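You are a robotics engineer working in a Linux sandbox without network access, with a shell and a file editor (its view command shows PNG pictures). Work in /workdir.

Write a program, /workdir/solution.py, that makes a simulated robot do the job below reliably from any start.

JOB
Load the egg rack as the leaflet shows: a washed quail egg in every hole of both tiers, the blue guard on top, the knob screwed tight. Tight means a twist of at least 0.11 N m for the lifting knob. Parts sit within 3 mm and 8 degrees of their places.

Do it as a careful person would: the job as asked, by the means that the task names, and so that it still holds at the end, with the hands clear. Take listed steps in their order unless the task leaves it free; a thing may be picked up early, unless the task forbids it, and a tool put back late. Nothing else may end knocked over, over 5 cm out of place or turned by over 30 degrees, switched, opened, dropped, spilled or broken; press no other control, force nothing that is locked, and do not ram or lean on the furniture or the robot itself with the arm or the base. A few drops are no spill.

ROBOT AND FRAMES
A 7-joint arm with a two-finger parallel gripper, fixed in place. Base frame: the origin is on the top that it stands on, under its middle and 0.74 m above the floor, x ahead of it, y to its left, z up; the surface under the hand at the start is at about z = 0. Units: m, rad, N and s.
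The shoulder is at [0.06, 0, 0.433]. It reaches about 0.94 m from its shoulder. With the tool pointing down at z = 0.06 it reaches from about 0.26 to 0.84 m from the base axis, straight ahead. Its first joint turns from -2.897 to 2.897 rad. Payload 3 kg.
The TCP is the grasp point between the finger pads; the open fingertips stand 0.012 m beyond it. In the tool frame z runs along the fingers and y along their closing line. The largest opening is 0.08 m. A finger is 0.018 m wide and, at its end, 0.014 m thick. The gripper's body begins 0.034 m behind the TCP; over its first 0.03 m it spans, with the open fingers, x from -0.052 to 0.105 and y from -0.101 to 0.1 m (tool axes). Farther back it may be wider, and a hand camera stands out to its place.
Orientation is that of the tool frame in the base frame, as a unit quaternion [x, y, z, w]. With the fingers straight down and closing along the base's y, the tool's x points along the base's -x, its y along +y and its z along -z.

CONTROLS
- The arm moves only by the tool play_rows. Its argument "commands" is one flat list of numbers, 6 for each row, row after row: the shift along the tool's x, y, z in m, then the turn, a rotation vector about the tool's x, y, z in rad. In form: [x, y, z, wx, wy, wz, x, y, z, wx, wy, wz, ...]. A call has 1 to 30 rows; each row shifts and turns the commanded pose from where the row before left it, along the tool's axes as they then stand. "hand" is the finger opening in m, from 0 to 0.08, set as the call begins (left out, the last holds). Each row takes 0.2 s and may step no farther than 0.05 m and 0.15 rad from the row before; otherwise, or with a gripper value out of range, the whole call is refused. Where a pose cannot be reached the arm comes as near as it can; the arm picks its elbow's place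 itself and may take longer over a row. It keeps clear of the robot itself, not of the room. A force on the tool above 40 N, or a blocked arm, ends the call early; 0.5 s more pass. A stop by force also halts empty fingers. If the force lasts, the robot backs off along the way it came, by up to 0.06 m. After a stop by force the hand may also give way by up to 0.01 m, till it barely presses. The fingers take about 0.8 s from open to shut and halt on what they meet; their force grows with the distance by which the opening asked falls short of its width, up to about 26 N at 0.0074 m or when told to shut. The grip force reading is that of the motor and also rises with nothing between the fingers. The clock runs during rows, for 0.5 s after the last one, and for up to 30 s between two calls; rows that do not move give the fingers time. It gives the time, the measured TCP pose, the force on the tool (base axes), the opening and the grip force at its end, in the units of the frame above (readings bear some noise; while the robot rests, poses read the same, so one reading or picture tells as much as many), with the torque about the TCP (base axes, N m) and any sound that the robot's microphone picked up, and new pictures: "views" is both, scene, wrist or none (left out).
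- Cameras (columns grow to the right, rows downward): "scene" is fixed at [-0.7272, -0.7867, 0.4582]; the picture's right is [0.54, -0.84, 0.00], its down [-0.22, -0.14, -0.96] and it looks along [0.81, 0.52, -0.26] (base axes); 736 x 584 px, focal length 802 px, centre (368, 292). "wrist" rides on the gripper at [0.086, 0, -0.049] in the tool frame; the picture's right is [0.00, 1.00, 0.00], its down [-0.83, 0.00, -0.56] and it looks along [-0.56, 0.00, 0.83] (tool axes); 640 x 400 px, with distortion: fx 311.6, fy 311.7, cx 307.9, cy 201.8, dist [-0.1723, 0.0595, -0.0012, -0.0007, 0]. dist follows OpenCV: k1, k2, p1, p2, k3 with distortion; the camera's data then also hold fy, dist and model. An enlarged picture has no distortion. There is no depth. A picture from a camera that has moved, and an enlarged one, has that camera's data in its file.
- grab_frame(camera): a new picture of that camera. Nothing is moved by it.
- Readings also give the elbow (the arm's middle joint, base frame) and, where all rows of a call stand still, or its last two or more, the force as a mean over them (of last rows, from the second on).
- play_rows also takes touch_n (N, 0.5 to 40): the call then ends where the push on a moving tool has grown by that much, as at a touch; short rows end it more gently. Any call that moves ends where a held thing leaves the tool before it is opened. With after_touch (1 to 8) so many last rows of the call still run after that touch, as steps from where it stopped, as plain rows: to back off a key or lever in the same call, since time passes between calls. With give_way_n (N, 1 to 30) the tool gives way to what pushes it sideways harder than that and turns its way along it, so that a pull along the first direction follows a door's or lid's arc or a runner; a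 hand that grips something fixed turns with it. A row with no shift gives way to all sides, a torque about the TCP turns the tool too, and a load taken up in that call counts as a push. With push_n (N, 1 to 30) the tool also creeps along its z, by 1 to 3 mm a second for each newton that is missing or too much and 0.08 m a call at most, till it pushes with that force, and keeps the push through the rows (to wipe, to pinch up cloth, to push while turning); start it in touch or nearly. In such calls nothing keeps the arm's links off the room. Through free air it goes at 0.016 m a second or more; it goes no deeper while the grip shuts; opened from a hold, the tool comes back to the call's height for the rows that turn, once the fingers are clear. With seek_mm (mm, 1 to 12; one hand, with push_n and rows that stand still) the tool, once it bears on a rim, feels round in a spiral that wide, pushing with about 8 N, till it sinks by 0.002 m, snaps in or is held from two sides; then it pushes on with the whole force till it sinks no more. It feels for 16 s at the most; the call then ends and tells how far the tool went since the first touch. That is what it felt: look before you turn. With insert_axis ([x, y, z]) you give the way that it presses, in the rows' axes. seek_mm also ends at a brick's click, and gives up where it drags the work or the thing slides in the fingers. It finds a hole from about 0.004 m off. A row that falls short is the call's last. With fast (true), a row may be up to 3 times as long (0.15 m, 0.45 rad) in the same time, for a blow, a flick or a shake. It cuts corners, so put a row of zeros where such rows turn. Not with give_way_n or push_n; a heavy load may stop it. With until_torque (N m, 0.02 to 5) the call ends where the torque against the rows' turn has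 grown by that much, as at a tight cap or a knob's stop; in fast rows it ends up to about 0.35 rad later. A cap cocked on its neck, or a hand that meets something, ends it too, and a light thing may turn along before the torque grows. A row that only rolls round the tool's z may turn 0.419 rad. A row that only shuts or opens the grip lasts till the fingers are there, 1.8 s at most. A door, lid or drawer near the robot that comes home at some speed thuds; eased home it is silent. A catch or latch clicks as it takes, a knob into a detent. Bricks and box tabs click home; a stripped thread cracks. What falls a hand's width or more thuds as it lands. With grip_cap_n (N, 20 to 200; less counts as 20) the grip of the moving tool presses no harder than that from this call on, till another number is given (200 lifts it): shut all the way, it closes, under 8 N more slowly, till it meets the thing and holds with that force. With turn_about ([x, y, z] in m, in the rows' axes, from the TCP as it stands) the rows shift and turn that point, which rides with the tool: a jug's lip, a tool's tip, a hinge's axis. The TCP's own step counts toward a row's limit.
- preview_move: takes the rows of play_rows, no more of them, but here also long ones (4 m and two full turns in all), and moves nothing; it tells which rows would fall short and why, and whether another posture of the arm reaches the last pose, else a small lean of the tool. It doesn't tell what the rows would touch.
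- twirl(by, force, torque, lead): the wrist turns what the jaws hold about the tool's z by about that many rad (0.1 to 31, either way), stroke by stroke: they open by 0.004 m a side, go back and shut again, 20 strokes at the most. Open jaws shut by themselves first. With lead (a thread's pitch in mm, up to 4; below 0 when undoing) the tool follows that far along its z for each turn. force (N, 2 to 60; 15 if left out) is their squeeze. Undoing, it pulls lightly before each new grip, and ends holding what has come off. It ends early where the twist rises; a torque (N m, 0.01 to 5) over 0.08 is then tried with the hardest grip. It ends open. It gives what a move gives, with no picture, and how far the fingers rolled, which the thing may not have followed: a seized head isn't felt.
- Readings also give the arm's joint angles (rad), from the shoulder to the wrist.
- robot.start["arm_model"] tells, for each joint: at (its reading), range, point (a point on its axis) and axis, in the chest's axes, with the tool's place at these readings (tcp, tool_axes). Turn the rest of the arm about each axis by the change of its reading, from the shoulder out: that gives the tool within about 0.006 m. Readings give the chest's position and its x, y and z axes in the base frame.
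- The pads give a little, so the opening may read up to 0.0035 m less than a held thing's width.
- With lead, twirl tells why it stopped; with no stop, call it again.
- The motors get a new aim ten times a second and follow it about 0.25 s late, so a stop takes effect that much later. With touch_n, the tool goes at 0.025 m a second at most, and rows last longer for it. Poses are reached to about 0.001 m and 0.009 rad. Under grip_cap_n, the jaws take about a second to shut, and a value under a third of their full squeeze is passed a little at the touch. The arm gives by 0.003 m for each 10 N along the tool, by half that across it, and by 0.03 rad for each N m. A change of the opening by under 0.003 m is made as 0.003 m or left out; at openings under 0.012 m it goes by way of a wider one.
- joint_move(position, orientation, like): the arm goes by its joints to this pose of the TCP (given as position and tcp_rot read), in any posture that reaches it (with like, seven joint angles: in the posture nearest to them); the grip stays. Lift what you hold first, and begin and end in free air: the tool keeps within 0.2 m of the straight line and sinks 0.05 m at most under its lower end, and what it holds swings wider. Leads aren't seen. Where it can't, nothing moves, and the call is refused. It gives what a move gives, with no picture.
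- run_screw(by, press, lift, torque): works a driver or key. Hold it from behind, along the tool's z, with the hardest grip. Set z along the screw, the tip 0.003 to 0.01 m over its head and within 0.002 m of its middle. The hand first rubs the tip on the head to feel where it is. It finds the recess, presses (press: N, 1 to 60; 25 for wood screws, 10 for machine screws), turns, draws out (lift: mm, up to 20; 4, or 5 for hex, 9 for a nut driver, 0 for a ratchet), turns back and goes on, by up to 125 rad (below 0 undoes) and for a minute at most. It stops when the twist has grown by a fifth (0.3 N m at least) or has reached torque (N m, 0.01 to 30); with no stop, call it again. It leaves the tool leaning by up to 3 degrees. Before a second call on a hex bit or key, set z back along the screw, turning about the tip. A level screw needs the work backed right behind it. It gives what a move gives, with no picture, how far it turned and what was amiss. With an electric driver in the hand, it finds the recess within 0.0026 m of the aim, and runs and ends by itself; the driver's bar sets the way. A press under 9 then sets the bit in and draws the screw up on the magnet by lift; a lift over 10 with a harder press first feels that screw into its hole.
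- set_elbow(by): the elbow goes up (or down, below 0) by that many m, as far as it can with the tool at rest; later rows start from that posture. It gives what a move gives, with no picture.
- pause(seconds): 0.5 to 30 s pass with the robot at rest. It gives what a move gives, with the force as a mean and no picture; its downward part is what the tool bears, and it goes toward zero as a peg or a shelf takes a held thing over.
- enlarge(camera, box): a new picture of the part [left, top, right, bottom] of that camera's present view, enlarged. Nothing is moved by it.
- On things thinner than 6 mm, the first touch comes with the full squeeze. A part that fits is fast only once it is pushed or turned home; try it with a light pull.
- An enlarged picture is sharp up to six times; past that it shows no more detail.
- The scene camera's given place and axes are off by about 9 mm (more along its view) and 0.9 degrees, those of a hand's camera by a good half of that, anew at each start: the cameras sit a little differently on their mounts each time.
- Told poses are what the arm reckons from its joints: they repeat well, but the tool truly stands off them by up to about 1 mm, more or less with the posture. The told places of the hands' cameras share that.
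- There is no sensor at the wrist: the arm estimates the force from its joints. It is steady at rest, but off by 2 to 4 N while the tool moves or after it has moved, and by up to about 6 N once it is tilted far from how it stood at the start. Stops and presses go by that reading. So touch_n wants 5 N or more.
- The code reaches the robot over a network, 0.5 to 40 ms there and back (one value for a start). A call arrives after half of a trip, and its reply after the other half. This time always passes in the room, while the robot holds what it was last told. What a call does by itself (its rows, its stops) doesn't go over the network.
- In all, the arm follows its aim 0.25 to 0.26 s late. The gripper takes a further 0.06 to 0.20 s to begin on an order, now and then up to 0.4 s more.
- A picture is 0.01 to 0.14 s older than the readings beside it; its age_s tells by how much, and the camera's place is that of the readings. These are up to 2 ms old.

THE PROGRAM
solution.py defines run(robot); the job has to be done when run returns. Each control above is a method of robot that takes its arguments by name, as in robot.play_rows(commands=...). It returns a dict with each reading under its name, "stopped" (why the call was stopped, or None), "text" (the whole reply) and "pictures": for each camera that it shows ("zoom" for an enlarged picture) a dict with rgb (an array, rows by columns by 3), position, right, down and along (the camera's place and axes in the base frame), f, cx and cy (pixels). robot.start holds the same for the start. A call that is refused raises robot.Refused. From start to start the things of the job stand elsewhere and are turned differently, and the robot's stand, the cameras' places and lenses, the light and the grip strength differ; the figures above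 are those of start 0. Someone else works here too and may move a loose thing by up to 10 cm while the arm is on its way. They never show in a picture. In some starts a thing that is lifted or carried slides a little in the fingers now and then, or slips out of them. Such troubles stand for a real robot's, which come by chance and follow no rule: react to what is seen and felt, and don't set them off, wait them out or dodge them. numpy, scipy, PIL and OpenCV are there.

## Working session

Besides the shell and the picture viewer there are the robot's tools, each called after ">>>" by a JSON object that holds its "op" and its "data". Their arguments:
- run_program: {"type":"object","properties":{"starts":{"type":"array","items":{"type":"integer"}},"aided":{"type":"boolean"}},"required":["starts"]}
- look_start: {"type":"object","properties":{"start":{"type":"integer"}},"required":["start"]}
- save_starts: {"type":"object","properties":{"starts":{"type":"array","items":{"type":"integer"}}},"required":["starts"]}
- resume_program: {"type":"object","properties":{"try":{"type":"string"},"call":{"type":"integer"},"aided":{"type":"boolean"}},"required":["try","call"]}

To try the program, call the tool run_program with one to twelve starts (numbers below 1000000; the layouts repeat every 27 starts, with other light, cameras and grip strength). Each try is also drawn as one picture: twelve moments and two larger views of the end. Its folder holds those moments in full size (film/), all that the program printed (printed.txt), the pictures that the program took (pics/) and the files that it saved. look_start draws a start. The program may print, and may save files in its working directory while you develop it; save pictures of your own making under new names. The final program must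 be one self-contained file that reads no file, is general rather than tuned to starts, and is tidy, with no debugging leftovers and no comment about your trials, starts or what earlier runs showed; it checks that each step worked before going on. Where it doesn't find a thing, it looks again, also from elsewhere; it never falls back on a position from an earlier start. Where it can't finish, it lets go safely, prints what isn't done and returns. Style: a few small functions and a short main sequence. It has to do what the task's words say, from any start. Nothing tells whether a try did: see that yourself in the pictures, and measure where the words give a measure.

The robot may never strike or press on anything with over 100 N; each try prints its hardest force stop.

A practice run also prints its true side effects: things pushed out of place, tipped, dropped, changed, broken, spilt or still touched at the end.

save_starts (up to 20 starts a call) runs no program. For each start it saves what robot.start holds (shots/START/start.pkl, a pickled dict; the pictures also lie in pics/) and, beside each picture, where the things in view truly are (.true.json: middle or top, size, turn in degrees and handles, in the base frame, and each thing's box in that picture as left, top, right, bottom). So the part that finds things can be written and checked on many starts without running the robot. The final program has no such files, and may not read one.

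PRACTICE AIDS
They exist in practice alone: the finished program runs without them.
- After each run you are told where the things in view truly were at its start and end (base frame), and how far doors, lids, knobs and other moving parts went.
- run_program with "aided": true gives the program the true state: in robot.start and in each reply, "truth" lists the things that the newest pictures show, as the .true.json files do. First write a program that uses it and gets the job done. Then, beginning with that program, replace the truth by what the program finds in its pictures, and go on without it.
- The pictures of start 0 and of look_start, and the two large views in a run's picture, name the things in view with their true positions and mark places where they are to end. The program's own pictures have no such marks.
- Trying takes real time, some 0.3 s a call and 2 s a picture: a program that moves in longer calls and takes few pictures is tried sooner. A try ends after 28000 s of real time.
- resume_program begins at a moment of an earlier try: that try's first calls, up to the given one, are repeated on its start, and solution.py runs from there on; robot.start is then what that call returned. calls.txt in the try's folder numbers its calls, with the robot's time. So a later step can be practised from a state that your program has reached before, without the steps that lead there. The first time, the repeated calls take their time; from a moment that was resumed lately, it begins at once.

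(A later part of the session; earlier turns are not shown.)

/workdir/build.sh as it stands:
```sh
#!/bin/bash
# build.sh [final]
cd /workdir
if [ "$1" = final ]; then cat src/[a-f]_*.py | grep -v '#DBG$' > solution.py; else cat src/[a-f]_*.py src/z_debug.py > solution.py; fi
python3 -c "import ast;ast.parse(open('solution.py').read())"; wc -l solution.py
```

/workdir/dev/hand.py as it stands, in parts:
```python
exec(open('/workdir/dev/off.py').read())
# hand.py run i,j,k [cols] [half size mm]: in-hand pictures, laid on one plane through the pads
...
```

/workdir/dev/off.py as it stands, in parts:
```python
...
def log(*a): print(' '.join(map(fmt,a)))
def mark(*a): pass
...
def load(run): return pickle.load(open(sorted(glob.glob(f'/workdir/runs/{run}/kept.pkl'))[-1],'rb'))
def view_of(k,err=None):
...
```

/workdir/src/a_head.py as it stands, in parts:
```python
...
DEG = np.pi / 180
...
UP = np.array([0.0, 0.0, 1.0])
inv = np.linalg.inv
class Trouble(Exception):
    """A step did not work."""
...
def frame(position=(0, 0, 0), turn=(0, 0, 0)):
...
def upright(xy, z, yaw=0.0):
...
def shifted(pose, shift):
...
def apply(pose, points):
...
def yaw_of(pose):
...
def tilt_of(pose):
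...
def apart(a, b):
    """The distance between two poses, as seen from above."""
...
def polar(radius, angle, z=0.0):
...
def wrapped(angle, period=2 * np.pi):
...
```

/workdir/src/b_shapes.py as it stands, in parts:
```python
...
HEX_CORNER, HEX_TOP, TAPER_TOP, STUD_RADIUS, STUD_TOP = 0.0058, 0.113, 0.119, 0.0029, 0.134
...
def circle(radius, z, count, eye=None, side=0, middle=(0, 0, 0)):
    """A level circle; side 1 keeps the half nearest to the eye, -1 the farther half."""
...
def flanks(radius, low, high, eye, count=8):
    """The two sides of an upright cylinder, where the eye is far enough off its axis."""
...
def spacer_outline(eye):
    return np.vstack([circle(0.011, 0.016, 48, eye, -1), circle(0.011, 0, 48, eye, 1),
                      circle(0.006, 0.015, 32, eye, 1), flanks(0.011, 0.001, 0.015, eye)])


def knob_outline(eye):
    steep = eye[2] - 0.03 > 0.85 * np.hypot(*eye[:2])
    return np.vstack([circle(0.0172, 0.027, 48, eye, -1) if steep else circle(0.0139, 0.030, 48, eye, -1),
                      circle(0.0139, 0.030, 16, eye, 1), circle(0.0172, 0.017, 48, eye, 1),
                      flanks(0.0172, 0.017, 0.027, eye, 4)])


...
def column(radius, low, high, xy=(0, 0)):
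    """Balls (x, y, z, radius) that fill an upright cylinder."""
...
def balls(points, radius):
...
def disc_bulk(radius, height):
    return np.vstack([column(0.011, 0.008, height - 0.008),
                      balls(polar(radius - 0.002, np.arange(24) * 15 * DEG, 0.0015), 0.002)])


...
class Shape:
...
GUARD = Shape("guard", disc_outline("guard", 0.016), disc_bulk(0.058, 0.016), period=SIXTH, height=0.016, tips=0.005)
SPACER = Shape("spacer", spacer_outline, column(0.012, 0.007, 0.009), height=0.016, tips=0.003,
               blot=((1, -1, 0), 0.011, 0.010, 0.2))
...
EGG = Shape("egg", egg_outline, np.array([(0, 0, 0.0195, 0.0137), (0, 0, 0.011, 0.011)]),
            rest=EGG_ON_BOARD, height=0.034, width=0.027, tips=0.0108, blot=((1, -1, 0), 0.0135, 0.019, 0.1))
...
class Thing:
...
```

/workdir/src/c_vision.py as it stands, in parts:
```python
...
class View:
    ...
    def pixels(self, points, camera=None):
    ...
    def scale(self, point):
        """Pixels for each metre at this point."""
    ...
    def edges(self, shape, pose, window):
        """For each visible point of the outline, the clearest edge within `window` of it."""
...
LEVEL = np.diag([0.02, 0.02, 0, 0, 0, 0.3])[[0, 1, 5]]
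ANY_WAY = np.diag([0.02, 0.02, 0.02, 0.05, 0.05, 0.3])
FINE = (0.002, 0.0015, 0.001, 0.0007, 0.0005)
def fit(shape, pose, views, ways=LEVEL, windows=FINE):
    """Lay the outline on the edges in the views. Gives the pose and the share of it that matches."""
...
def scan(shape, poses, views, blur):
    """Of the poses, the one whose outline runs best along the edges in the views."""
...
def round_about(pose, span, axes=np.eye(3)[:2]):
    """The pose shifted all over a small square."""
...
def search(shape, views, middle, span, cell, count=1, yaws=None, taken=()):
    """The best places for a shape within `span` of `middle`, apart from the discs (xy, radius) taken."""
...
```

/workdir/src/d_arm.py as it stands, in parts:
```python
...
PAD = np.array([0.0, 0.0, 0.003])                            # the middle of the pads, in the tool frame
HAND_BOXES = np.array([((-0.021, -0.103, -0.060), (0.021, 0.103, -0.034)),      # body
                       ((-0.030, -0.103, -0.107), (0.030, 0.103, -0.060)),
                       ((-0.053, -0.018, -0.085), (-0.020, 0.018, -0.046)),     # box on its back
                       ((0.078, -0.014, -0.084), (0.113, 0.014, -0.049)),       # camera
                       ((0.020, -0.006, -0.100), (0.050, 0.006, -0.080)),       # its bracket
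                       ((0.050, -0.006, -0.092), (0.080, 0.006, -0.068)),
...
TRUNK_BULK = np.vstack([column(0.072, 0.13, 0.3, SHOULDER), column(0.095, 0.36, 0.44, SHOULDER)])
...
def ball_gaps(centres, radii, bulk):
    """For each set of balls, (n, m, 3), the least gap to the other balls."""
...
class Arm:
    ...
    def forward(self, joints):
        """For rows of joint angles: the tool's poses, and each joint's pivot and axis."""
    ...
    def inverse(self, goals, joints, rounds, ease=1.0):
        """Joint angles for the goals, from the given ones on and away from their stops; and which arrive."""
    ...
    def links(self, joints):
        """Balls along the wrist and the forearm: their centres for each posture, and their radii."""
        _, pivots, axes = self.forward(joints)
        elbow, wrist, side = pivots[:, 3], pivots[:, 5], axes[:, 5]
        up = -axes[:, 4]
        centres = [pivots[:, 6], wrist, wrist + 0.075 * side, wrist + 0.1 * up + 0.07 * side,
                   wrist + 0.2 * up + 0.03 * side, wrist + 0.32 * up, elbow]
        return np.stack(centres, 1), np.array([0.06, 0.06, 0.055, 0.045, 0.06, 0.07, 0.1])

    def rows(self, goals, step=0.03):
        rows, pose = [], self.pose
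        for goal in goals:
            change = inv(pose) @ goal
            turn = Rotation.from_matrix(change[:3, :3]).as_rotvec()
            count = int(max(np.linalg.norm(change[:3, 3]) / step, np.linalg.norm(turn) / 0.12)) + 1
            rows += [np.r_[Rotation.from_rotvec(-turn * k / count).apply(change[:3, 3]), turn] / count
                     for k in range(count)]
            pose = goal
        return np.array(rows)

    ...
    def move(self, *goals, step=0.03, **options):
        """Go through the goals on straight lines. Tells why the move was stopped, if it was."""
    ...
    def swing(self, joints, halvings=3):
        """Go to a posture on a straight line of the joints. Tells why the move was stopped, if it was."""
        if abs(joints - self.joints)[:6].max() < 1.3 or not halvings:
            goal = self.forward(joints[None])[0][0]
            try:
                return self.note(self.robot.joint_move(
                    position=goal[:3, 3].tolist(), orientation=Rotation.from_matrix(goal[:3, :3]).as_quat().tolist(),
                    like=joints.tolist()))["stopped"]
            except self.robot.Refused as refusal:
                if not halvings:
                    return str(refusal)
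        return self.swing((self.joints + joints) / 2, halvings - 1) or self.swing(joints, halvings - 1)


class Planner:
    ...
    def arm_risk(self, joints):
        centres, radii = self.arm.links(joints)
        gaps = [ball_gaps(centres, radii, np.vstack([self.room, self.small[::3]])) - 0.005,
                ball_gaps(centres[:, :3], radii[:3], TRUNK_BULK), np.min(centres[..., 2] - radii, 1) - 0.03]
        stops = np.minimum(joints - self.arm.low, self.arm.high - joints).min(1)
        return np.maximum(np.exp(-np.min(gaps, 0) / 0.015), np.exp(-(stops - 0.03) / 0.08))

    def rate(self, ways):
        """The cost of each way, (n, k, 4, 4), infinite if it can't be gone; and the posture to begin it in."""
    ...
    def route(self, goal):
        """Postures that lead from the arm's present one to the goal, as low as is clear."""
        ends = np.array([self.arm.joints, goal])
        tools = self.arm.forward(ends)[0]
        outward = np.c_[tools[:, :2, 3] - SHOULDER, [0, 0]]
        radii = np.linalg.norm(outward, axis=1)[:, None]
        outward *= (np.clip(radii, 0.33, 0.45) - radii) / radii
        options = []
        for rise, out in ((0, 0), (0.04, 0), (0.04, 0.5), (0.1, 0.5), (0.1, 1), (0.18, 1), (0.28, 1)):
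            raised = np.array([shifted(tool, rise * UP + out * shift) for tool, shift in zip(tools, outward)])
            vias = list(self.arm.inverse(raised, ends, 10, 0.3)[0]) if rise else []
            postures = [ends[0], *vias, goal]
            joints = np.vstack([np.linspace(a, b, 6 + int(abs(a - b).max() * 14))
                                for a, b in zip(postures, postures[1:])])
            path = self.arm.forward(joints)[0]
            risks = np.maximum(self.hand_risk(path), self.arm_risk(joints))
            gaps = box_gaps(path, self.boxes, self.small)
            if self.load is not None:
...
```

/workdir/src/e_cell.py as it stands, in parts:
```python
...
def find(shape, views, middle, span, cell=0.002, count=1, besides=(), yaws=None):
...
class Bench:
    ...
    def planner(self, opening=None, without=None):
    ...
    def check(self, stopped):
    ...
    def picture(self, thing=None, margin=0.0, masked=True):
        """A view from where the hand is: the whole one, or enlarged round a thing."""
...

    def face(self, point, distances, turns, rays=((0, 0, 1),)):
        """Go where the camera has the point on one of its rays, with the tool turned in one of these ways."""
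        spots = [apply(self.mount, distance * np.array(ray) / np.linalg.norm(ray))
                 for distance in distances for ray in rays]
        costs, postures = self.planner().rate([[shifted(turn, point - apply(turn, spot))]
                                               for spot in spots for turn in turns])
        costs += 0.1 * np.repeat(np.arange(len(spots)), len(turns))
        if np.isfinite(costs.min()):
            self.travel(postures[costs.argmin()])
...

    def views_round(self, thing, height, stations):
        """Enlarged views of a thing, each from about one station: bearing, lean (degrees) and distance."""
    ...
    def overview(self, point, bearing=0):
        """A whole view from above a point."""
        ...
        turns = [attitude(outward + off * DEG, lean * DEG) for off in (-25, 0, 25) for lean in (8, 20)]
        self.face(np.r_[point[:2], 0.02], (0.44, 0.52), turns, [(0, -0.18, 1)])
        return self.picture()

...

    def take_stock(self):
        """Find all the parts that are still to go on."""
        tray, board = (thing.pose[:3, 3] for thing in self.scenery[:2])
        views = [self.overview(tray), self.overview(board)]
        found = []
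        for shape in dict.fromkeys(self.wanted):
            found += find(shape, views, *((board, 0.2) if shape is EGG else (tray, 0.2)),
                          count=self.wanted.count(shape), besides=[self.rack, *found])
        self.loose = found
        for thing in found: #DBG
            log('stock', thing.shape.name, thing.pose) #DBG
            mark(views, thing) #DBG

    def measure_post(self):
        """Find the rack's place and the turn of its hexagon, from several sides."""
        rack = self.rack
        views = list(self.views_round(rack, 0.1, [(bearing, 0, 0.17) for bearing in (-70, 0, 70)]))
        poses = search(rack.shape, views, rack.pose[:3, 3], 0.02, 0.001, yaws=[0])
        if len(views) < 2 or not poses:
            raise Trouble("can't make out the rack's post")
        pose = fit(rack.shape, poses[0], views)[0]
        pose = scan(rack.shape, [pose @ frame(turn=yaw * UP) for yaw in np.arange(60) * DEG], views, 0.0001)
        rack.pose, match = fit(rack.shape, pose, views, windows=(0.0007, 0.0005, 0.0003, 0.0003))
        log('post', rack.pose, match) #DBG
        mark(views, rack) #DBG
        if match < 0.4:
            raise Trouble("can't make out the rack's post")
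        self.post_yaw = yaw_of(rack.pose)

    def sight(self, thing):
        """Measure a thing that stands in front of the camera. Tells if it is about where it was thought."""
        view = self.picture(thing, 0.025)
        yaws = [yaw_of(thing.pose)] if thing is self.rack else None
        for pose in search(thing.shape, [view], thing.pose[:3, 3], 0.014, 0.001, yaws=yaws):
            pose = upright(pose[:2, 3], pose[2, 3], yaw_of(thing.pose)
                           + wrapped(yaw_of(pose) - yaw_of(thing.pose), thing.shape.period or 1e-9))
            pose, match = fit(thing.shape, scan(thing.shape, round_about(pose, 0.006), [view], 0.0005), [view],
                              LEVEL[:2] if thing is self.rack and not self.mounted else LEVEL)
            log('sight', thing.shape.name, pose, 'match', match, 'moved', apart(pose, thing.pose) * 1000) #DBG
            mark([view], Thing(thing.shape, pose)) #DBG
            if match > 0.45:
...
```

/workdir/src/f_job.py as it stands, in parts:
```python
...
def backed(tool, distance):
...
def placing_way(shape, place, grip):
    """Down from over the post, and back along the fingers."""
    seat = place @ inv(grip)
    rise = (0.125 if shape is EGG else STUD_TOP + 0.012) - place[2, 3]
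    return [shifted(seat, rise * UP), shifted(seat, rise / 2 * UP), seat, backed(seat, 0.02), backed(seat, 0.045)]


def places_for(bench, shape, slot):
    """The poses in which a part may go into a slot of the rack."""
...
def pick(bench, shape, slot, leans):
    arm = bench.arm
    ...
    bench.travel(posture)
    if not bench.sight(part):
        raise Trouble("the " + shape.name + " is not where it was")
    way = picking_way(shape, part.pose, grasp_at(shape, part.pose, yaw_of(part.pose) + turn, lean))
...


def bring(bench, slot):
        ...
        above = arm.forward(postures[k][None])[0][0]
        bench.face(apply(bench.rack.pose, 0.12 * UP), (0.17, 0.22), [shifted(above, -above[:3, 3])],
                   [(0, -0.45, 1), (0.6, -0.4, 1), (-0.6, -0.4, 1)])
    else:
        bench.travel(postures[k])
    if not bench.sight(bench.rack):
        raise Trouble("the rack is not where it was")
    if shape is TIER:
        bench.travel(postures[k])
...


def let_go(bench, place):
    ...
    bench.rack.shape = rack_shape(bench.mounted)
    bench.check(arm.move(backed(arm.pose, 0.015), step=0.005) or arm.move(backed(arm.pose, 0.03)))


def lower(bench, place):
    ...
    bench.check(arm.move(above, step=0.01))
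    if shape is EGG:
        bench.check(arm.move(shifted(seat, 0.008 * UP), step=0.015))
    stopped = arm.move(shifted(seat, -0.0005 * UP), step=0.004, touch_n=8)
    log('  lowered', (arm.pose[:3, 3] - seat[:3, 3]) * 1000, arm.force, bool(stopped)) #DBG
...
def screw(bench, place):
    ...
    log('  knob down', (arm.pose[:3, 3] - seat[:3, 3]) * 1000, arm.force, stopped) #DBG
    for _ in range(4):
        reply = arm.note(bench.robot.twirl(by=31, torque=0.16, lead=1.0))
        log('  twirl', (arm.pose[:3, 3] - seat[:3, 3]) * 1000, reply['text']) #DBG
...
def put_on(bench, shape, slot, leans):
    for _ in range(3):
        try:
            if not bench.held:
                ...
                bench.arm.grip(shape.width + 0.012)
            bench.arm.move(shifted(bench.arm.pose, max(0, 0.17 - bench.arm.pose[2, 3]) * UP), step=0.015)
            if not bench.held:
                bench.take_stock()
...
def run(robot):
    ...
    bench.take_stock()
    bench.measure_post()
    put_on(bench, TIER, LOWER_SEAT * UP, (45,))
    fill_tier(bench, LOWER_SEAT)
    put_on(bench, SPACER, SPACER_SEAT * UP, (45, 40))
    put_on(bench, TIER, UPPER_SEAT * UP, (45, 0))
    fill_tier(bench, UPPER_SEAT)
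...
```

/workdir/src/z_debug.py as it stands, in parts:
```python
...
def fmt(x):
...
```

View /workdir/v/a.png

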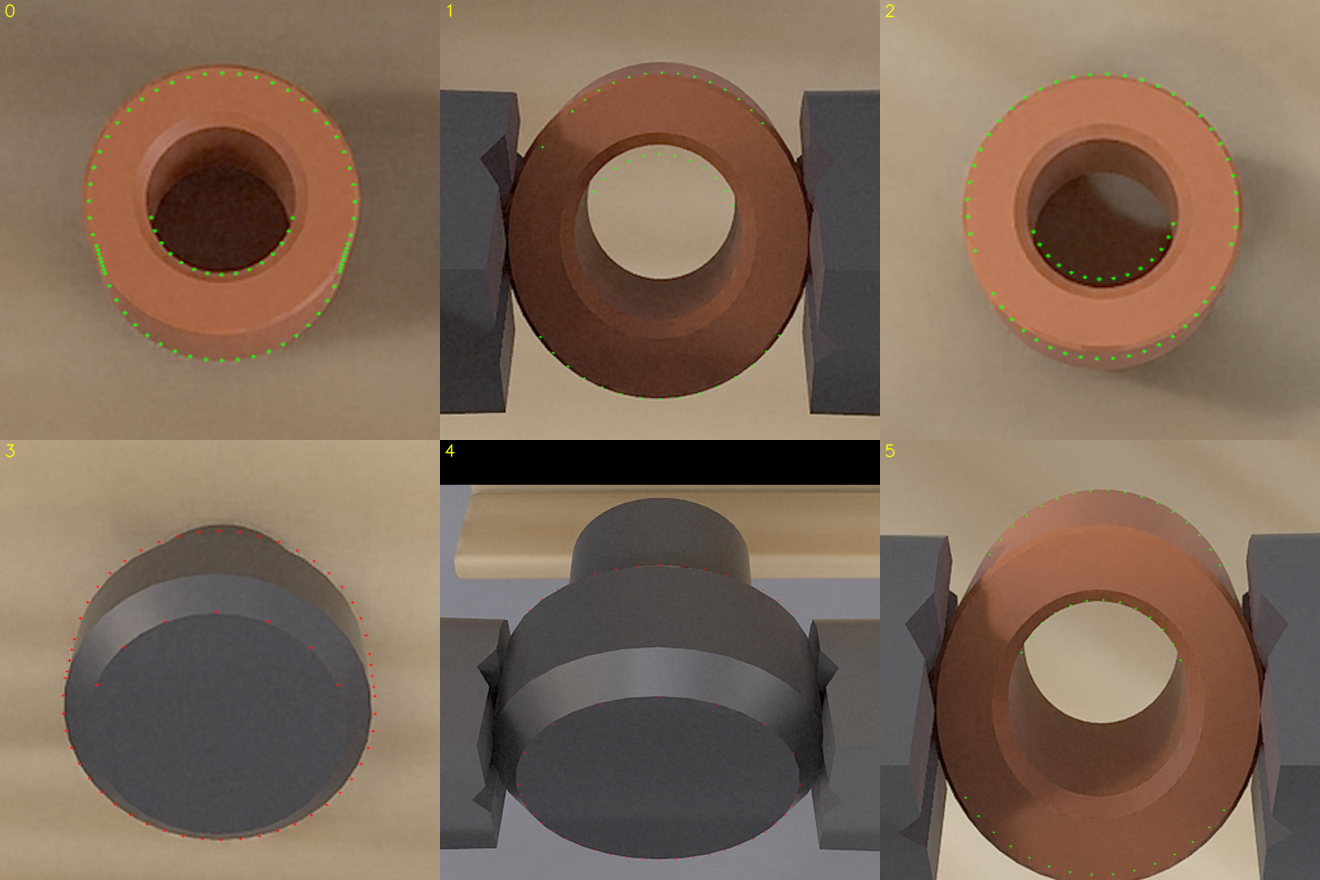

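```bash
cd /workdir && cat > /tmp/t.py <<'E'
exec(open('/workdir/dev/off.py').read())
from scipy.optimize import minimize
def get(run,i,name):
    k=load(run)['kept'][i]; return view_of(k),[m for m in k['marks'] if m[0]==name][0][1], bool(k['held'])
def sp(R,zt,zb,rb,zc):
    return lambda eye: np.vstack([circle(R, zt, 48, eye, -1), circle(R, zb, 48, eye, 1), circle(rb, zc, 32, eye, 1), flanks(R, 0.001, 0.015, eye)])
def kn(R,zt,zb,rt,Rb):
    def o(eye):
        steep = eye[2] - 0.03 > 0.85 * np.hypot(*eye[:2])
        return np.vstack([circle(R, zt, 48, eye, -1) if steep else circle(rt, 0.030, 48, eye, -1), circle(rt, 0.030, 16, eye, 1), circle(Rb, zb, 48, eye, 1), flanks(R, 0.018, 0.026, eye, 4)])
    return o
def solve(mk,x,data):
    x=np.array(x); P=[d[1] for d in data]
    for win in (0.001,0.0008,0.0006,0.0005,0.0004,0.0003):
        sh=Shape('s',mk(*x),None); M=[d[0].edges(sh,p,win) for d,p in zip(data,P)]
        def res(y):
            out=[]
            for n,(d,p,(pts,pix,nr,w,reach)) in enumerate(zip(data,P,M)):
                v=d[0]; eye=apply(inv(p),v.camera[:3,3]); base=mk(*x)(eye)[:,0]
                J=[]
                for a in range(5):
                    e=np.zeros(5); e[a]=1e-9; o=mk(*(x+e))(eye)[:,0]; J.append((o-base)/1e-9)
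                idx=cdist(pts,base).argmin(1); q=pts+np.einsum('a,anj->nj',y[:5]/1e3,np.array(J))[idx]
                s=y[5+3*n:8+3*n]/1e3*[1,1,d[2]]
                out+= [np.sum((v.pixels(apply(shifted(p,s),q))-pix)*nr,1)*w/v.scale(p[:3,3])*1e3, s*[0,0,100]]
            return np.concatenate(out+[0.05*y[:5]])
        y=least_squares(res,np.zeros(5+3*len(data)),loss='cauchy',f_scale=0.1,max_nfev=10).x
        x=x+y[:5]/1e3; P=[shifted(p,y[5+3*n:8+3*n]/1e3*[1,1,d[2]]) for n,(p,d) in enumerate(zip(P,data))]
        print(x*1e3)
    sh=Shape('s',mk(*x),None)
    for d,p in zip(data,P): print(fmt(p),fit(sh,p,[d[0]])[1])
solve(sp,[.0115,.0155,.0005,.0063,.015],[get(r,i,'spacer') for r,i in (('011_start2',45),('011_start2',49),('011_start2',50),('011_start2',52),('011_start5',44),('011_start5',48),('011_start5',49),('011_start5',51))])
solve(kn,[.017,.027,.017,.0139,.0165],[get('011_start2',i,'knob') for i in (86,87)])
E
python3 /tmp/t.py
```

```text
[11.4  16.42  1.33  6.16 15.62]
[11.32 17.46  2.69  6.14 16.92]
[11.26 18.16  3.4   6.11 17.59]
[11.22 18.77  4.11  6.08 18.17]
[11.18 19.24  4.67  6.06 18.63]
[11.15 19.64  5.16  6.05 19.08]
(411.3 -160.2 10.0 y0.0 t0.0) 0.9620253164556962
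(411.0 -160.3 10.0 y0.0 t0.0) 0.9873417721518988
(412.8 -160.0 89.6 y0.6 t0.8) 1.0
(328.5 124.5 145.4 y-160.0 t0.2) 1.0
(124.9 -405.7 10.0 y0.0 t0.0) 0.9032258064516129
(125.1 -406.1 10.0 y0.0 t0.0) 0.8688524590163934
(127.1 -407.0 89.3 y0.0 t0.0) 1.0
(337.8 -142.6 144.5 y170.0 t0.1) 1.0
[16.9  27.17 16.92 13.95 16.89]
[16.93 26.95 16.83 14.   16.95]
[16.92 26.96 16.81 14.02 16.95]
[16.93 26.99 16.83 14.01 16.95]
[16.92 27.   16.81 14.   16.93]
[16.94 26.95 16.76 14.03 16.94]
(385.6 -233.3 10.0 y0.0 t0.0) 0.9523809523809523
(386.3 -233.9 88.3 y-0.5 t0.5) 0.9583333333333334
```

```bash
cd /workdir && cp -r src src_011 && python3 - <<'E'
import re
def sub(f,a,b):
    s=open(f).read(); assert s.count(a)==1,(f,a,s.count(a)); open(f,'w').write(s.replace(a,b))
B='src/b_shapes.py'
sub(B,'''    return np.vstack([circle(0.011, 0.016, 48, eye, -1), circle(0.011, 0, 48, eye, 1),
                      circle(0.006, 0.015, 32, eye, 1), flanks(0.011, 0.001, 0.015, eye)])''','''    return np.vstack([circle(0.0115, 0.0155, 48, eye, -1), circle(0.0115, 0.0005, 48, eye, 1),
                      circle(0.0062, 0.0147, 32, eye, 1), flanks(0.0115, 0.001, 0.015, eye, 4)])''')
sub(B,'''    return np.vstack([circle(0.0172, 0.027, 48, eye, -1) if steep else circle(0.0139, 0.030, 48, eye, -1),
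                      circle(0.0139, 0.030, 16, eye, 1), circle(0.0172, 0.017, 48, eye, 1),
                      flanks(0.0172, 0.017, 0.027, eye, 4)])''','''    return np.vstack([circle(0.017, 0.027, 48, eye, -1) if steep else circle(0.014, 0.030, 48, eye, -1),
                      circle(0.014, 0.030, 16, eye, 1), circle(0.017, 0.0168, 48, eye, 1),
                      flanks(0.017, 0.017, 0.027, eye, 4)])''')
sub(B,'''                      balls(polar(radius - 0.002, np.arange(24) * 15 * DEG, 0.0015), 0.002)])''','''                      balls(polar(radius - 0.002, np.arange(24) * 15 * DEG, 0.0015), 0.002),
                      balls(polar(radius * np.array([[0.4], [0.7]]), np.arange(12) * 30 * DEG, -0.001), 0.0)])''')
sub(B,"column(0.012, 0.007, 0.009), height=0.016, tips=0.003,","column(0.012, 0.007, 0.009), height=0.016, width=0.023, tips=0.003,")
D='src/d_arm.py'
sub(D,'''        """Balls along the wrist and the forearm: their centres for each posture, and their radii."""
        _, pivots, axes = self.forward(joints)
''','''        """Balls along the wrist and the forearm: their centres for each posture, and their radii."""
        _, pivots, axes = self.forward(joints)
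''')
sub(D,'''    def rows(self, goals, step=0.03):''','''    def shoulder_gaps(self, joints):
        """How much nearer the wrist and the hand may come to the shoulder's housing."""
        tools, pivots, axes = self.forward(joints)
        housing = pivots[:, 1, None] + axes[:, 1, None] * [[-0.065], [0], [0.065]]
        centres, radii = self.links(joints)
        wrist = np.linalg.norm(centres[:, :3, None] - housing[:, None], axis=3).min(2) - radii[:3] - 0.1
        local = np.einsum("nbi,nij->nbj", housing - tools[:, None, :3, 3], tools[:, :3, :3])[:, :, None]
        hand = np.linalg.norm(local - np.clip(local, HAND_BOXES[:, 0], HAND_BOXES[:, 1]), axis=3) - 0.075
        return np.minimum(wrist.min(1), hand.min((1, 2)))

    def rows(self, goals, step=0.03):''')
sub(D,'''            except self.robot.Refused as refusal:
                if not halvings:
                    return str(refusal)''','''            except self.robot.Refused:
                if not halvings:
                    return self.move(goal)''')
sub(D,'''                ball_gaps(centres[:, :3], radii[:3], TRUNK_BULK), np.min(centres[..., 2] - radii, 1) - 0.03]''','''                ball_gaps(centres[:, :3], radii[:3], TRUNK_BULK), self.arm.shoulder_gaps(joints),
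                np.min(centres[..., 2] - radii, 1) - 0.03]''')
sub(D,'''goal, as low as is clear."""''','''goal, well above the things."""''')
sub(D,'''        for rise, out in ((0, 0), (0.04, 0), (0.04, 0.5), (0.1, 0.5), (0.1, 1), (0.18, 1), (0.28, 1)):
            raised = np.array([shifted(tool, rise * UP + out * shift) for tool, shift in zip(tools, outward)])
            vias = list(self.arm.inverse(raised, ends, 10, 0.3)[0]) if rise else []
            postures = [ends[0], *vias, goal]
''','''        for height, out in ((0.19, 0), (0.23, 0), (0.19, 0.5), (0.25, 0.5), (0.25, 1), (0.33, 1), (0.43, 1)):
            raised = np.array([shifted(tool, max(0, height - tool[2, 3]) * UP + out * shift)
                               for tool, shift in zip(tools, outward)])
            needed = np.linalg.norm(raised[:, :3, 3] - tools[:, :3, 3], axis=1) > 0.015
            postures = [ends[0], *self.arm.inverse(raised, ends, 10, 0.3)[0][needed], goal]
''')
E
python3 - <<'E'
s=open('/workdir/src/e_cell.py').read()
i=s.index('    def take_stock(self):')
s=s[:i]+'''    def take_stock(self):
        """Find the rack and all the parts that are still to go on."""
        tray, board = (thing.pose[:3, 3] for thing in self.scenery[:2])
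        views = [self.overview(point) for point in (tray, self.rack.pose[:3, 3], board)]
        found = []
        for shape in dict.fromkeys(self.wanted):
            found += find(shape, views, *((board, 0.2) if shape is EGG else (tray, 0.2)),
                          count=self.wanted.count(shape), besides=[self.rack, *found])
        self.loose = found
        for thing in found: #DBG
            log('stock', thing.shape.name, thing.pose) #DBG
            mark(views, thing) #DBG

    def measure_rack(self):
        """Find the rack, and measure its place and the turn of its hexagon from several sides."""
        rack = self.rack
        view = self.overview(rack.pose[:3, 3])
        discs = [thing for thing in self.loose if thing.shape.period]
        rack.pose = find(rack.shape, [view], rack.pose[:3, 3], 0.14, besides=discs, yaws=[yaw_of(rack.pose)])[0].pose
        views = list(self.views_round(rack, 0.1, [(bearing, 0, 0.17) for bearing in (-70, 0, 70)]))
        if len(views) < 2:
            raise Trouble("can't get a view of the rack")
        pose = fit(rack.shape, find(rack.shape, views, rack.pose[:3, 3], 0.02, 0.001,
                                    yaws=[yaw_of(rack.pose)])[0].pose, views)[0]
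        pose = scan(rack.shape, [pose @ frame(turn=yaw * UP) for yaw in np.arange(-30, 30) * DEG], views, 0.0001)
        rack.pose, match = fit(rack.shape, pose, views, windows=(0.0007, 0.0005, 0.0003, 0.0003))
        log('post', rack.pose, match) #DBG
        mark(views, rack) #DBG
        if match < 0.4:
            raise Trouble("can't make out the rack's post")
        self.post_yaw = yaw_of(rack.pose)

    def sight(self, thing):
        """Measure a thing that stands in front of the camera. Gives how far it is from where it was thought."""
        view = self.picture(thing, 0.025)
        yaws = [yaw_of(thing.pose)] if thing is self.rack else None
        for pose in search(thing.shape, [view], thing.pose[:3, 3], 0.014, 0.001, yaws=yaws):
            pose = upright(pose[:2, 3], thing.pose[2, 3], yaw_of(thing.pose)
                           + wrapped(yaw_of(pose) - yaw_of(thing.pose), thing.shape.period or 1e-9))
            pose, match = fit(thing.shape, scan(thing.shape, round_about(pose, 0.006), [view], 0.0005), [view],
                              LEVEL[:2] if thing is self.rack and not self.mounted else LEVEL)
            log('sight', thing.shape.name, pose, 'match', match, 'moved', apart(pose, thing.pose) * 1000) #DBG
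            mark([view], Thing(thing.shape, pose)) #DBG
            if match > 0.45:
                distance, thing.pose = apart(pose, thing.pose), pose
                return distance
        return np.inf

    def measure_held(self):
        """See how the part lies in the fingers: it may have slid down, or swung round the pads."""
        shape = self.held.shape
        view = self.picture(Thing(shape, self.arm.pose @ self.held.pose), 0.012, masked=False)
        swings = np.arange(-15, 16, 3) * DEG if shape.period else [0]
        guesses = [shifted(view.tool @ frame(PAD, (0, swing, 0)) @ frame(-PAD) @ self.held.pose, slide * UP)
                   for swing in swings for slide in np.arange(-0.016, 0.005, 0.0015 if shape.period else 0.0003)]
        ways = ANY_WAY if shape.period else ANY_WAY[2:3]
        pose, match = max((fit(shape, guess, [view], ways, FINE[0 if shape.period else 2:]) for guess in
                           (view.tool @ self.held.pose, scan(shape, guesses, [view], 0.0005 if shape.period else 0.0002))),
                          key=lambda result: result[1])
        change = inv(view.tool) @ pose @ inv(self.held.pose) #DBG
        log('held', shape.name, 'shift', (pose[:3, 3] - (view.tool @ self.held.pose)[:3, 3]) * 1000, 'turn', Rotation.from_matrix(change[:3, :3]).as_rotvec() / DEG, 'match', match, 'width', self.arm.opening * 1000) #DBG
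        mark([view], Thing(shape, pose)) #DBG
        if match < 0.4:
            raise Trouble("can't make out the " + shape.name + " in the hand")
        self.held.pose = inv(view.tool) @ pose

'''
s=s.replace('''    def face(self, point, distances, turns, rays=((0, 0, 1),)):
        """Go where the camera has the point on one of its rays, with the tool turned in one of these ways."""
        spots = [apply(self.mount, distance * np.array(ray) / np.linalg.norm(ray))
                 for distance in distances for ray in rays]
        costs, postures = self.planner().rate([[shifted(turn, point - apply(turn, spot))]
                                               for spot in spots for turn in turns])
        costs += 0.1 * np.repeat(np.arange(len(spots)), len(turns))
''','''    def face(self, point, distances, turns, ray=(0, 0, 1)):
        """Go where the camera has the point on a ray, with the tool turned in one of these ways."""
        past_disc = [(0, -0.45, 1), (0.6, -0.4, 1), (-0.6, -0.4, 1)]
        spots = [apply(self.mount, distance * np.array(ray) / np.linalg.norm(ray)) for distance in distances
                 for ray in (past_disc if self.held and self.held.shape.period else [ray])]
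        tools = np.array([shifted(turn, point - apply(turn, spot)) for spot in spots for turn in turns])
        costs, postures = self.planner().rate(tools[:, None])
        costs += 0.1 * np.repeat(np.arange(len(spots)), len(turns))
        costs[tools[:, 2, 3] < (0.19 if self.held else 0)] = np.inf
''').replace("(0.44, 0.52), turns, [(0, -0.18, 1)])","(0.44, 0.52), turns, (0, -0.18, 1))")
open('/workdir/src/e_cell.py','w').write(s)

s=open('/workdir/src/f_job.py').read()
s=s.replace('''    seat = place @ inv(grip)
    rise = (0.125 if shape is EGG else STUD_TOP + 0.012) - place[2, 3]
    return [shifted(seat, rise * UP), shifted(seat, rise / 2 * UP), seat, backed(seat, 0.02), backed(seat, 0.045)]
''','''    seat = place @ inv(grip)
    above = shifted(seat, ((0.135 if shape is EGG else STUD_TOP + 0.025) - place[2, 3]) * UP)
    if shape is not EGG and tilt_of(seat) < 20 * DEG:       # the palm stops short of the stud
        seat[2, 3] = max(seat[2, 3], STUD_TOP - 0.029)
    return [above, (above + seat) / 2, seat, backed(seat, 0.02), backed(seat, 0.045)]
''')
s=s.replace('''    if not bench.sight(part):
''','''    if bench.sight(part) > 0.02:
''')
s=s.replace('''        bench.face(apply(bench.rack.pose, 0.12 * UP), (0.17, 0.22), [shifted(above, -above[:3, 3])],
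                   [(0, -0.45, 1), (0.6, -0.4, 1), (-0.6, -0.4, 1)])
''','''        bench.face(apply(bench.rack.pose, 0.12 * UP), (0.17, 0.2, 0.24), [shifted(above, -above[:3, 3])])
''')
s=s.replace('''    if not bench.sight(bench.rack):
        raise Trouble("the rack is not where it was")
''','''    if bench.sight(bench.rack) > 0.004:
        bench.measure_rack()
        raise Trouble("the rack is not where it was")
''')
s=s.replace('''    if shape is EGG:
        bench.check(arm.move(shifted(seat, 0.008 * UP), step=0.015))
''','''    free = 0.012 if shape is EGG else STUD_TOP + 0.01 - place[2, 3]
    bench.check(arm.move(shifted(place @ inv(bench.held.pose), free * UP), step=0.015))
''')
s=s.replace('''            bench.arm.move(shifted(bench.arm.pose, max(0, 0.17 - bench.arm.pose[2, 3]) * UP), step=0.015)
''','''            bench.arm.move(shifted(bench.arm.pose, max(0, 0.195 - bench.arm.pose[2, 3]) * UP), step=0.01)
''')
s=s.replace("bench.measure_post()","bench.measure_rack()").replace("UP, (45,))","UP, (45, 0))").replace("(45, 40))","(45, 0))").replace("for _ in range(3):\n        try","for _ in range(4):\n        try")
s=s.replace('''    bench.check(arm.move(backed(arm.pose, 0.015), step=0.005) or arm.move(backed(arm.pose, 0.03)))
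''','''    bench.check(arm.move(backed(arm.pose, 0.015), step=0.005) or arm.move(backed(arm.pose, 0.03)))
    v = bench.picture(Thing(shape, place), 0.01); r = fit(shape, place, [v]); log('placed', shape.name, (r[0] - place)[:3, 3] * 1000, r[1]); mark([v], Thing(shape, r[0])) #DBG
''')
open('/workdir/src/f_job.py','w').write(s)
E
./build.sh; grep -n "foot" runs/011_start7/printed.txt | head -3; python3 - <<'E'
exec(open('/workdir/dev/off.py').read())
K=load('011_start7')['kept']
for i,k in enumerate(K): print(i,k['call'],fmt(k['tool']),[(t['centre'],t['yaw']) for t in k['truth'] if 'foot' in t['name']])
E
```

```text
1149 solution.py
0 5 (117.2 -325.4 500.2 y100.1 t14.8) [([0.347, 0.12, 0.067], -80.0)]
1 8 (313.2 -212.0 499.9 y139.8 t15.0) [([0.347, 0.12, 0.067], -80.0)]
2 11 (390.0 0.1 499.7 y179.9 t14.9) [([0.347, 0.12, 0.067], -80.0)]
3 14 (312.9 212.2 500.0 y-140.0 t15.1) [([0.347, 0.12, 0.067], -80.0)]
4 17 (117.3 325.4 499.8 y-100.1 t15.0) [([0.347, 0.12, 0.067], -80.0)]
5 23 (235.7 -267.6 96.3 y64.7 t32.1) [([0.347, 0.12, 0.067], -80.0)]
6 27 (285.5 -162.2 161.9 y64.8 t8.0) [([0.347, 0.12, 0.067], -80.0)]
7 31 (308.9 -297.7 189.1 y129.6 t47.9) [([0.347, 0.12, 0.067], -80.0)]
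8 34 (250.3 -230.6 114.2 y-165.6 t8.1) [([0.347, 0.12, 0.067], -80.0)]
9 37 (315.8 -213.3 101.5 y-165.2 t48.1) [([0.347, 0.12, 0.067], -80.0)]
10 40 (273.7 -247.3 120.3 y-35.3 t3.1) [([0.347, 0.12, 0.067], -80.0)]
11 43 (346.1 -177.7 373.4 y149.2 t19.8) [([0.347, 0.12, 0.067], -80.0)]
12 47 (295.5 380.4 373.5 y-120.9 t20.1) [([0.347, 0.12, 0.067], -80.0)]
13 50 (357.7 101.4 183.9 y156.1 t8.1) [([0.277, 0.146, 0.067], -86.0)]
14 53 (361.9 110.3 183.6 y-159.1 t8.0) [([0.277, 0.146, 0.067], -86.0)]
15 56 (358.6 120.8 183.7 y-113.8 t8.0) [([0.277, 0.146, 0.067], -86.0)]
```

>>> {"op": "run_program", "data": {"starts": [0,1,2,6,7,8], "aided": true}}

```text
start 0: the program ran to its end; ended at 16 s after 16 calls; force stops 0; side effects: none; picture: runs/013_start0/film.png
truly, at the start (base frame, m): egg rack foot middle [0.339, -0.101, 0.067], turned -126.0 degrees; egg tier middle [0.151, -0.176, 0.027], turned -137.0 degrees; washed quail egg middle [0.489, 0.186, 0.03], turned -135.0 degrees; washed quail egg middle [0.453, 0.15, 0.03], turned -45.0 degrees; washed quail egg middle [0.416, 0.113, 0.03], turned 45.0 degrees; washed quail egg middle [0.379, 0.076, 0.03], turned 135.0 degrees; washed quail egg middle [0.526, 0.15, 0.03], turned -135.0 degrees; washed quail egg middle [0.489, 0.113, 0.03], turned -45.0 degrees; egg tier middle [0.034, -0.286, 0.027], turned -137.0 degrees; washed quail egg middle [0.453, 0.076, 0.03], turned 45.0 degrees; washed quail egg middle [0.416, 0.04, 0.03], turned 135.0 degrees; washed quail egg middle [0.563, 0.113, 0.03], turned -135.0 degrees; washed quail egg middle [0.526, 0.076, 0.03], turned -45.0 degrees; washed quail egg middle [0.489, 0.04, 0.03], turned 45.0 degrees; washed quail egg middle [0.452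, 0.003, 0.03], turned 135.0 degrees; orange spacer middle [0.188, -0.359, 0.018], turned 49.0 degrees
truly, at the end (base frame, m): egg rack foot middle [0.339, -0.101, 0.067], turned -126.0 degrees; egg tier middle [0.151, -0.176, 0.027], turned -137.0 degrees; washed quail egg middle [0.489, 0.186, 0.03], turned -135.0 degrees; washed quail egg middle [0.453, 0.15, 0.03], turned -45.0 degrees; washed quail egg middle [0.416, 0.113, 0.03], turned 45.0 degrees; washed quail egg middle [0.379, 0.076, 0.03], turned 135.0 degrees; washed quail egg middle [0.526, 0.15, 0.03], turned -135.0 degrees; washed quail egg middle [0.489, 0.113, 0.03], turned -45.0 degrees; egg tier middle [0.034, -0.286, 0.027], turned -137.0 degrees; washed quail egg middle [0.453, 0.076, 0.03], turned 45.0 degrees; washed quail egg middle [0.416, 0.04, 0.03], turned 135.0 degrees; washed quail egg middle [0.563, 0.113, 0.03], turned -135.0 degrees; washed quail egg middle [0.526, 0.076, 0.03], turned -45.0 degrees; washed quail egg middle [0.489, 0.04, 0.03], turned 45.0 degrees; washed quail egg middle [0.452, 0.003, 0.03], turned 135.0 degrees; orange spacer middle [0.188, -0.359, 0.018], turned 49.0 degrees
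                      ^^^
UnboundLocalError: cannot access local variable 'ray' where it is not associated with a value

mounted 0 real 47 s, cpu 15 s

start 1: the program ran to its end; ended at 19 s after 17 calls; force stops 0; side effects: none; picture: runs/013_start1/film.png
truly, at the start (base frame, m): egg rack foot middle [0.35, 0.132, 0.067], turned -82.0 degrees; egg tier middle [0.221, -0.054, 0.027], turned -89.0 degrees; washed quail egg middle [0.214, 0.428, 0.03], turned -90.0 degrees; washed quail egg middle [0.214, 0.376, 0.03], turned 0.0 degrees; washed quail egg middle [0.214, 0.324, 0.03], turned 90.0 degrees; washed quail egg middle [0.214, 0.272, 0.03], turned 180.0 degrees; washed quail egg middle [0.266, 0.428, 0.03], turned -90.0 degrees; washed quail egg middle [0.266, 0.376, 0.03], turned 0.0 degrees; egg tier middle [0.223, -0.214, 0.027], turned -89.0 degrees; washed quail egg middle [0.266, 0.324, 0.03], turned 90.0 degrees; washed quail egg middle [0.266, 0.272, 0.03], turned 180.0 degrees; washed quail egg middle [0.318, 0.428, 0.03], turned -90.0 degrees; washed quail egg middle [0.318, 0.376, 0.03], turned 0.0 degrees; washed quail egg middle [0.318, 0.324, 0.03], turned 90.0 degrees; washed quail egg middle [0.318, 0.272, 0.03], turned 180.0 degrees; orange spacer middle [0.407, -0.135, 0.018], turned -89.0 degrees
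truly, at the end (base frame, m): egg rack foot middle [0.35, 0.132, 0.067], turned -82.0 degrees; egg tier middle [0.221, -0.054, 0.027], turned -89.0 degrees; washed quail egg middle [0.214, 0.428, 0.03], turned -90.0 degrees; washed quail egg middle [0.214, 0.376, 0.03], turned 0.0 degrees; washed quail egg middle [0.214, 0.324, 0.03], turned 90.0 degrees; washed quail egg middle [0.214, 0.272, 0.03], turned 180.0 degrees; washed quail egg middle [0.266, 0.428, 0.03], turned -90.0 degrees; washed quail egg middle [0.266, 0.376, 0.03], turned 0.0 degrees; egg tier middle [0.223, -0.214, 0.027], turned -89.0 degrees; washed quail egg middle [0.266, 0.324, 0.03], turned 90.0 degrees; washed quail egg middle [0.266, 0.272, 0.03], turned 180.0 degrees; washed quail egg middle [0.318, 0.428, 0.03], turned -90.0 degrees; washed quail egg middle [0.318, 0.376, 0.03], turned 0.0 degrees; washed quail egg middle [0.318, 0.324, 0.03], turned 90.0 degrees; washed quail egg middle [0.318, 0.272, 0.03], turned 180.0 degrees; orange spacer middle [0.407, -0.135, 0.018], turned -89.0 degrees
                      ^^^
UnboundLocalError: cannot access local variable 'ray' where it is not associated with a value

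mounted 0 real 43 s, cpu 15 s

start 2: the program ran to its end; ended at 18 s after 17 calls; force stops 0; side effects: none; picture: runs/013_start2/film.png
truly, at the start (base frame, m): egg rack foot middle [0.329, 0.126, 0.067], turned 177.0 degrees; egg tier middle [0.245, -0.043, 0.027], turned -90.0 degrees; washed quail egg middle [0.214, 0.428, 0.03], turned -90.0 degrees; washed quail egg middle [0.214, 0.376, 0.03], turned 0.0 degrees; washed quail egg middle [0.214, 0.324, 0.03], turned 90.0 degrees; washed quail egg middle [0.214, 0.272, 0.03], turned 180.0 degrees; washed quail egg middle [0.266, 0.428, 0.03], turned -90.0 degrees; washed quail egg middle [0.266, 0.376, 0.03], turned 0.0 degrees; egg tier middle [0.245, -0.203, 0.027], turned -90.0 degrees; washed quail egg middle [0.266, 0.324, 0.03], turned 90.0 degrees; washed quail egg middle [0.266, 0.272, 0.03], turned 180.0 degrees; washed quail egg middle [0.318, 0.428, 0.03], turned -90.0 degrees; washed quail egg middle [0.318, 0.376, 0.03], turned 0.0 degrees; washed quail egg middle [0.318, 0.324, 0.03], turned 90.0 degrees; washed quail egg middle [0.318, 0.272, 0.03], turned 180.0 degrees; orange spacer middle [0.412, -0.16, 0.018], turned -165.0 degrees
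truly, at the end (base frame, m): egg rack foot middle [0.329, 0.126, 0.067], turned 177.0 degrees; egg tier middle [0.245, -0.043, 0.027], turned -90.0 degrees; washed quail egg middle [0.214, 0.428, 0.03], turned -90.0 degrees; washed quail egg middle [0.214, 0.376, 0.03], turned 0.0 degrees; washed quail egg middle [0.214, 0.324, 0.03], turned 90.0 degrees; washed quail egg middle [0.214, 0.272, 0.03], turned 180.0 degrees; washed quail egg middle [0.266, 0.428, 0.03], turned -90.0 degrees; washed quail egg middle [0.266, 0.376, 0.03], turned 0.0 degrees; washed quail egg middle [0.266, 0.324, 0.03], turned 90.0 degrees; washed quail egg middle [0.266, 0.272, 0.03], turned 180.0 degrees; washed quail egg middle [0.318, 0.428, 0.03], turned -90.0 degrees; washed quail egg middle [0.318, 0.376, 0.03], turned 0.0 degrees; washed quail egg middle [0.318, 0.324, 0.03], turned 90.0 degrees; washed quail egg middle [0.318, 0.272, 0.03], turned 180.0 degrees; blue egg guard middle [0.38, -0.043, 0.018], turned -90.0 degrees
                      ^^^
UnboundLocalError: cannot access local variable 'ray' where it is not associated with a value

mounted 0 real 47 s, cpu 15 s

start 6: the program ran to its end; ended at 16 s after 16 calls; force stops 0; side effects: none; picture: runs/013_start6/film.png
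truly, at the start (base frame, m): egg rack foot middle [0.382, 0.089, 0.067], turned 91.0 degrees; egg tier middle [0.253, -0.092, 0.027], turned -89.0 degrees; washed quail egg middle [0.214, 0.378, 0.03], turned -90.0 degrees; washed quail egg middle [0.214, 0.326, 0.03], turned 0.0 degrees; washed quail egg middle [0.214, 0.274, 0.03], turned 90.0 degrees; washed quail egg middle [0.214, 0.222, 0.03], turned 180.0 degrees; washed quail egg middle [0.266, 0.378, 0.03], turned -90.0 degrees; washed quail egg middle [0.266, 0.326, 0.03], turned 0.0 degrees; egg tier middle [0.255, -0.252, 0.027], turned -89.0 degrees; washed quail egg middle [0.266, 0.274, 0.03], turned 90.0 degrees; washed quail egg middle [0.266, 0.222, 0.03], turned 180.0 degrees; washed quail egg middle [0.318, 0.378, 0.03], turned -90.0 degrees; washed quail egg middle [0.318, 0.326, 0.03], turned 0.0 degrees; washed quail egg middle [0.318, 0.274, 0.03], turned 90.0 degrees; washed quail egg middle [0.318, 0.222, 0.03], turned 180.0 degrees; orange spacer middle [0.375, -0.193, 0.018], turned -1.0 degrees
truly, at the end (base frame, m): egg rack foot middle [0.382, 0.089, 0.067], turned 91.0 degrees; egg tier middle [0.253, -0.092, 0.027], turned -89.0 degrees; washed quail egg middle [0.214, 0.378, 0.03], turned -90.0 degrees; washed quail egg middle [0.214, 0.326, 0.03], turned 0.0 degrees; washed quail egg middle [0.214, 0.274, 0.03], turned 90.0 degrees; washed quail egg middle [0.214, 0.222, 0.03], turned 180.0 degrees; washed quail egg middle [0.266, 0.378, 0.03], turned -90.0 degrees; washed quail egg middle [0.266, 0.326, 0.03], turned 0.0 degrees; egg tier middle [0.255, -0.252, 0.027], turned -89.0 degrees; washed quail egg middle [0.266, 0.274, 0.03], turned 90.0 degrees; washed quail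 egg middle [0.266, 0.222, 0.03], turned 180.0 degrees; washed quail egg middle [0.318, 0.378, 0.03], turned -90.0 degrees; washed quail egg middle [0.318, 0.326, 0.03], turned 0.0 degrees; washed quail egg middle [0.318, 0.274, 0.03], turned 90.0 degrees; washed quail egg middle [0.318, 0.222, 0.03], turned 180.0 degrees; orange spacer middle [0.375, -0.193, 0.018], turned -1.0 degrees
                      ^^^
UnboundLocalError: cannot access local variable 'ray' where it is not associated with a value

mounted 0 real 43 s, cpu 15 s

start 7: the program ran to its end; ended at 18 s after 17 calls; force stops 0; side effects: none; picture: runs/013_start7/film.png
truly, at the start (base frame, m): egg rack foot middle [0.347, 0.12, 0.067], turned -80.0 degrees; egg tier middle [0.254, -0.07, 0.027], turned -92.0 degrees; washed quail egg middle [0.214, 0.428, 0.03], turned -90.0 degrees; washed quail egg middle [0.214, 0.376, 0.03], turned 0.0 degrees; washed quail egg middle [0.214, 0.324, 0.03], turned 90.0 degrees; washed quail egg middle [0.214, 0.272, 0.03], turned 180.0 degrees; washed quail egg middle [0.266, 0.428, 0.03], turned -90.0 degrees; washed quail egg middle [0.266, 0.376, 0.03], turned 0.0 degrees; egg tier middle [0.248, -0.23, 0.027], turned -92.0 degrees; washed quail egg middle [0.266, 0.324, 0.03], turned 90.0 degrees; washed quail egg middle [0.266, 0.272, 0.03], turned 180.0 degrees; washed quail egg middle [0.318, 0.428, 0.03], turned -90.0 degrees; washed quail egg middle [0.318, 0.376, 0.03], turned 0.0 degrees; washed quail egg middle [0.318, 0.324, 0.03], turned 90.0 degrees; washed quail egg middle [0.318, 0.272, 0.03], turned 180.0 degrees; orange spacer middle [0.411, -0.281, 0.018], turned 116.0 degrees
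truly, at the end (base frame, m): egg rack foot middle [0.347, 0.12, 0.067], turned -80.0 degrees; egg tier middle [0.254, -0.07, 0.027], turned -92.0 degrees; washed quail egg middle [0.214, 0.428, 0.03], turned -90.0 degrees; washed quail egg middle [0.214, 0.376, 0.03], turned 0.0 degrees; washed quail egg middle [0.214, 0.324, 0.03], turned 90.0 degrees; washed quail egg middle [0.214, 0.272, 0.03], turned 180.0 degrees; washed quail egg middle [0.266, 0.428, 0.03], turned -90.0 degrees; washed quail egg middle [0.266, 0.376, 0.03], turned 0.0 degrees; egg tier middle [0.248, -0.23, 0.027], turned -92.0 degrees; washed quail egg middle [0.266, 0.324, 0.03], turned 90.0 degrees; washed quail egg middle [0.266, 0.272, 0.03], turned 180.0 degrees; washed quail egg middle [0.318, 0.428, 0.03], turned -90.0 degrees; washed quail egg middle [0.318, 0.376, 0.03], turned 0.0 degrees; washed quail egg middle [0.318, 0.324, 0.03], turned 90.0 degrees; washed quail egg middle [0.318, 0.272, 0.03], turned 180.0 degrees; orange spacer middle [0.411, -0.281, 0.018], turned 116.0 degrees
                      ^^^
UnboundLocalError: cannot access local variable 'ray' where it is not associated with a value

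mounted 0 real 48 s, cpu 15 s

start 8: the program ran to its end; ended at 18 s after 17 calls; force stops 0; side effects: none; picture: runs/013_start8/film.png
truly, at the start (base frame, m): egg rack foot middle [0.327, -0.157, 0.067], turned 135.0 degrees; egg tier middle [0.131, -0.214, 0.027], turned -141.0 degrees; washed quail egg middle [0.458, 0.152, 0.03], turned -136.0 degrees; washed quail egg middle [0.421, 0.116, 0.03], turned -46.0 degrees; washed quail egg middle [0.383, 0.08, 0.03], turned 44.0 degrees; washed quail egg middle [0.345, 0.044, 0.03], turned 134.0 degrees; washed quail egg middle [0.494, 0.115, 0.03], turned -136.0 degrees; washed quail egg middle [0.457, 0.079, 0.03], turned -46.0 degrees; egg tier middle [0.007, -0.315, 0.027], turned -141.0 degrees; washed quail egg middle [0.419, 0.043, 0.03], turned 44.0 degrees; washed quail egg middle [0.382, 0.007, 0.03], turned 134.0 degrees; washed quail egg middle [0.53, 0.078, 0.03], turned -136.0 degrees; washed quail egg middle [0.493, 0.041, 0.03], turned -46.0 degrees; washed quail egg middle [0.455, 0.006, 0.03], turned 44.0 degrees; washed quail egg middle [0.418, -0.031, 0.03], turned 134.0 degrees; orange spacer middle [0.116, -0.414, 0.018], turned 19.0 degrees
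truly, at the end (base frame, m): egg rack foot middle [0.327, -0.157, 0.067], turned 135.0 degrees; egg tier middle [0.131, -0.214, 0.027], turned -141.0 degrees; washed quail egg middle [0.458, 0.152, 0.03], turned -136.0 degrees; washed quail egg middle [0.421, 0.116, 0.03], turned -46.0 degrees; washed quail egg middle [0.383, 0.08, 0.03], turned 44.0 degrees; washed quail egg middle [0.345, 0.044, 0.03], turned 134.0 degrees; washed quail egg middle [0.494, 0.115, 0.03], turned -136.0 degrees; washed quail egg middle [0.457, 0.079, 0.03], turned -46.0 degrees; egg tier middle [0.007, -0.315, 0.027], turned -141.0 degrees; washed quail egg middle [0.419, 0.043, 0.03], turned 44.0 degrees; washed quail egg middle [0.382, 0.007, 0.03], turned 134.0 degrees; washed quail egg middle [0.53, 0.078, 0.03], turned -136.0 degrees; washed quail egg middle [0.493, 0.041, 0.03], turned -46.0 degrees; washed quail egg middle [0.455, 0.006, 0.03], turned 44.0 degrees; washed quail egg middle [0.418, -0.031, 0.03], turned 134.0 degrees; orange spacer middle [0.116, -0.414, 0.018], turned 19.0 degrees
                      ^^^
UnboundLocalError: cannot access local variable 'ray' where it is not associated with a value

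mounted 0 real 47 s, cpu 15 s
```

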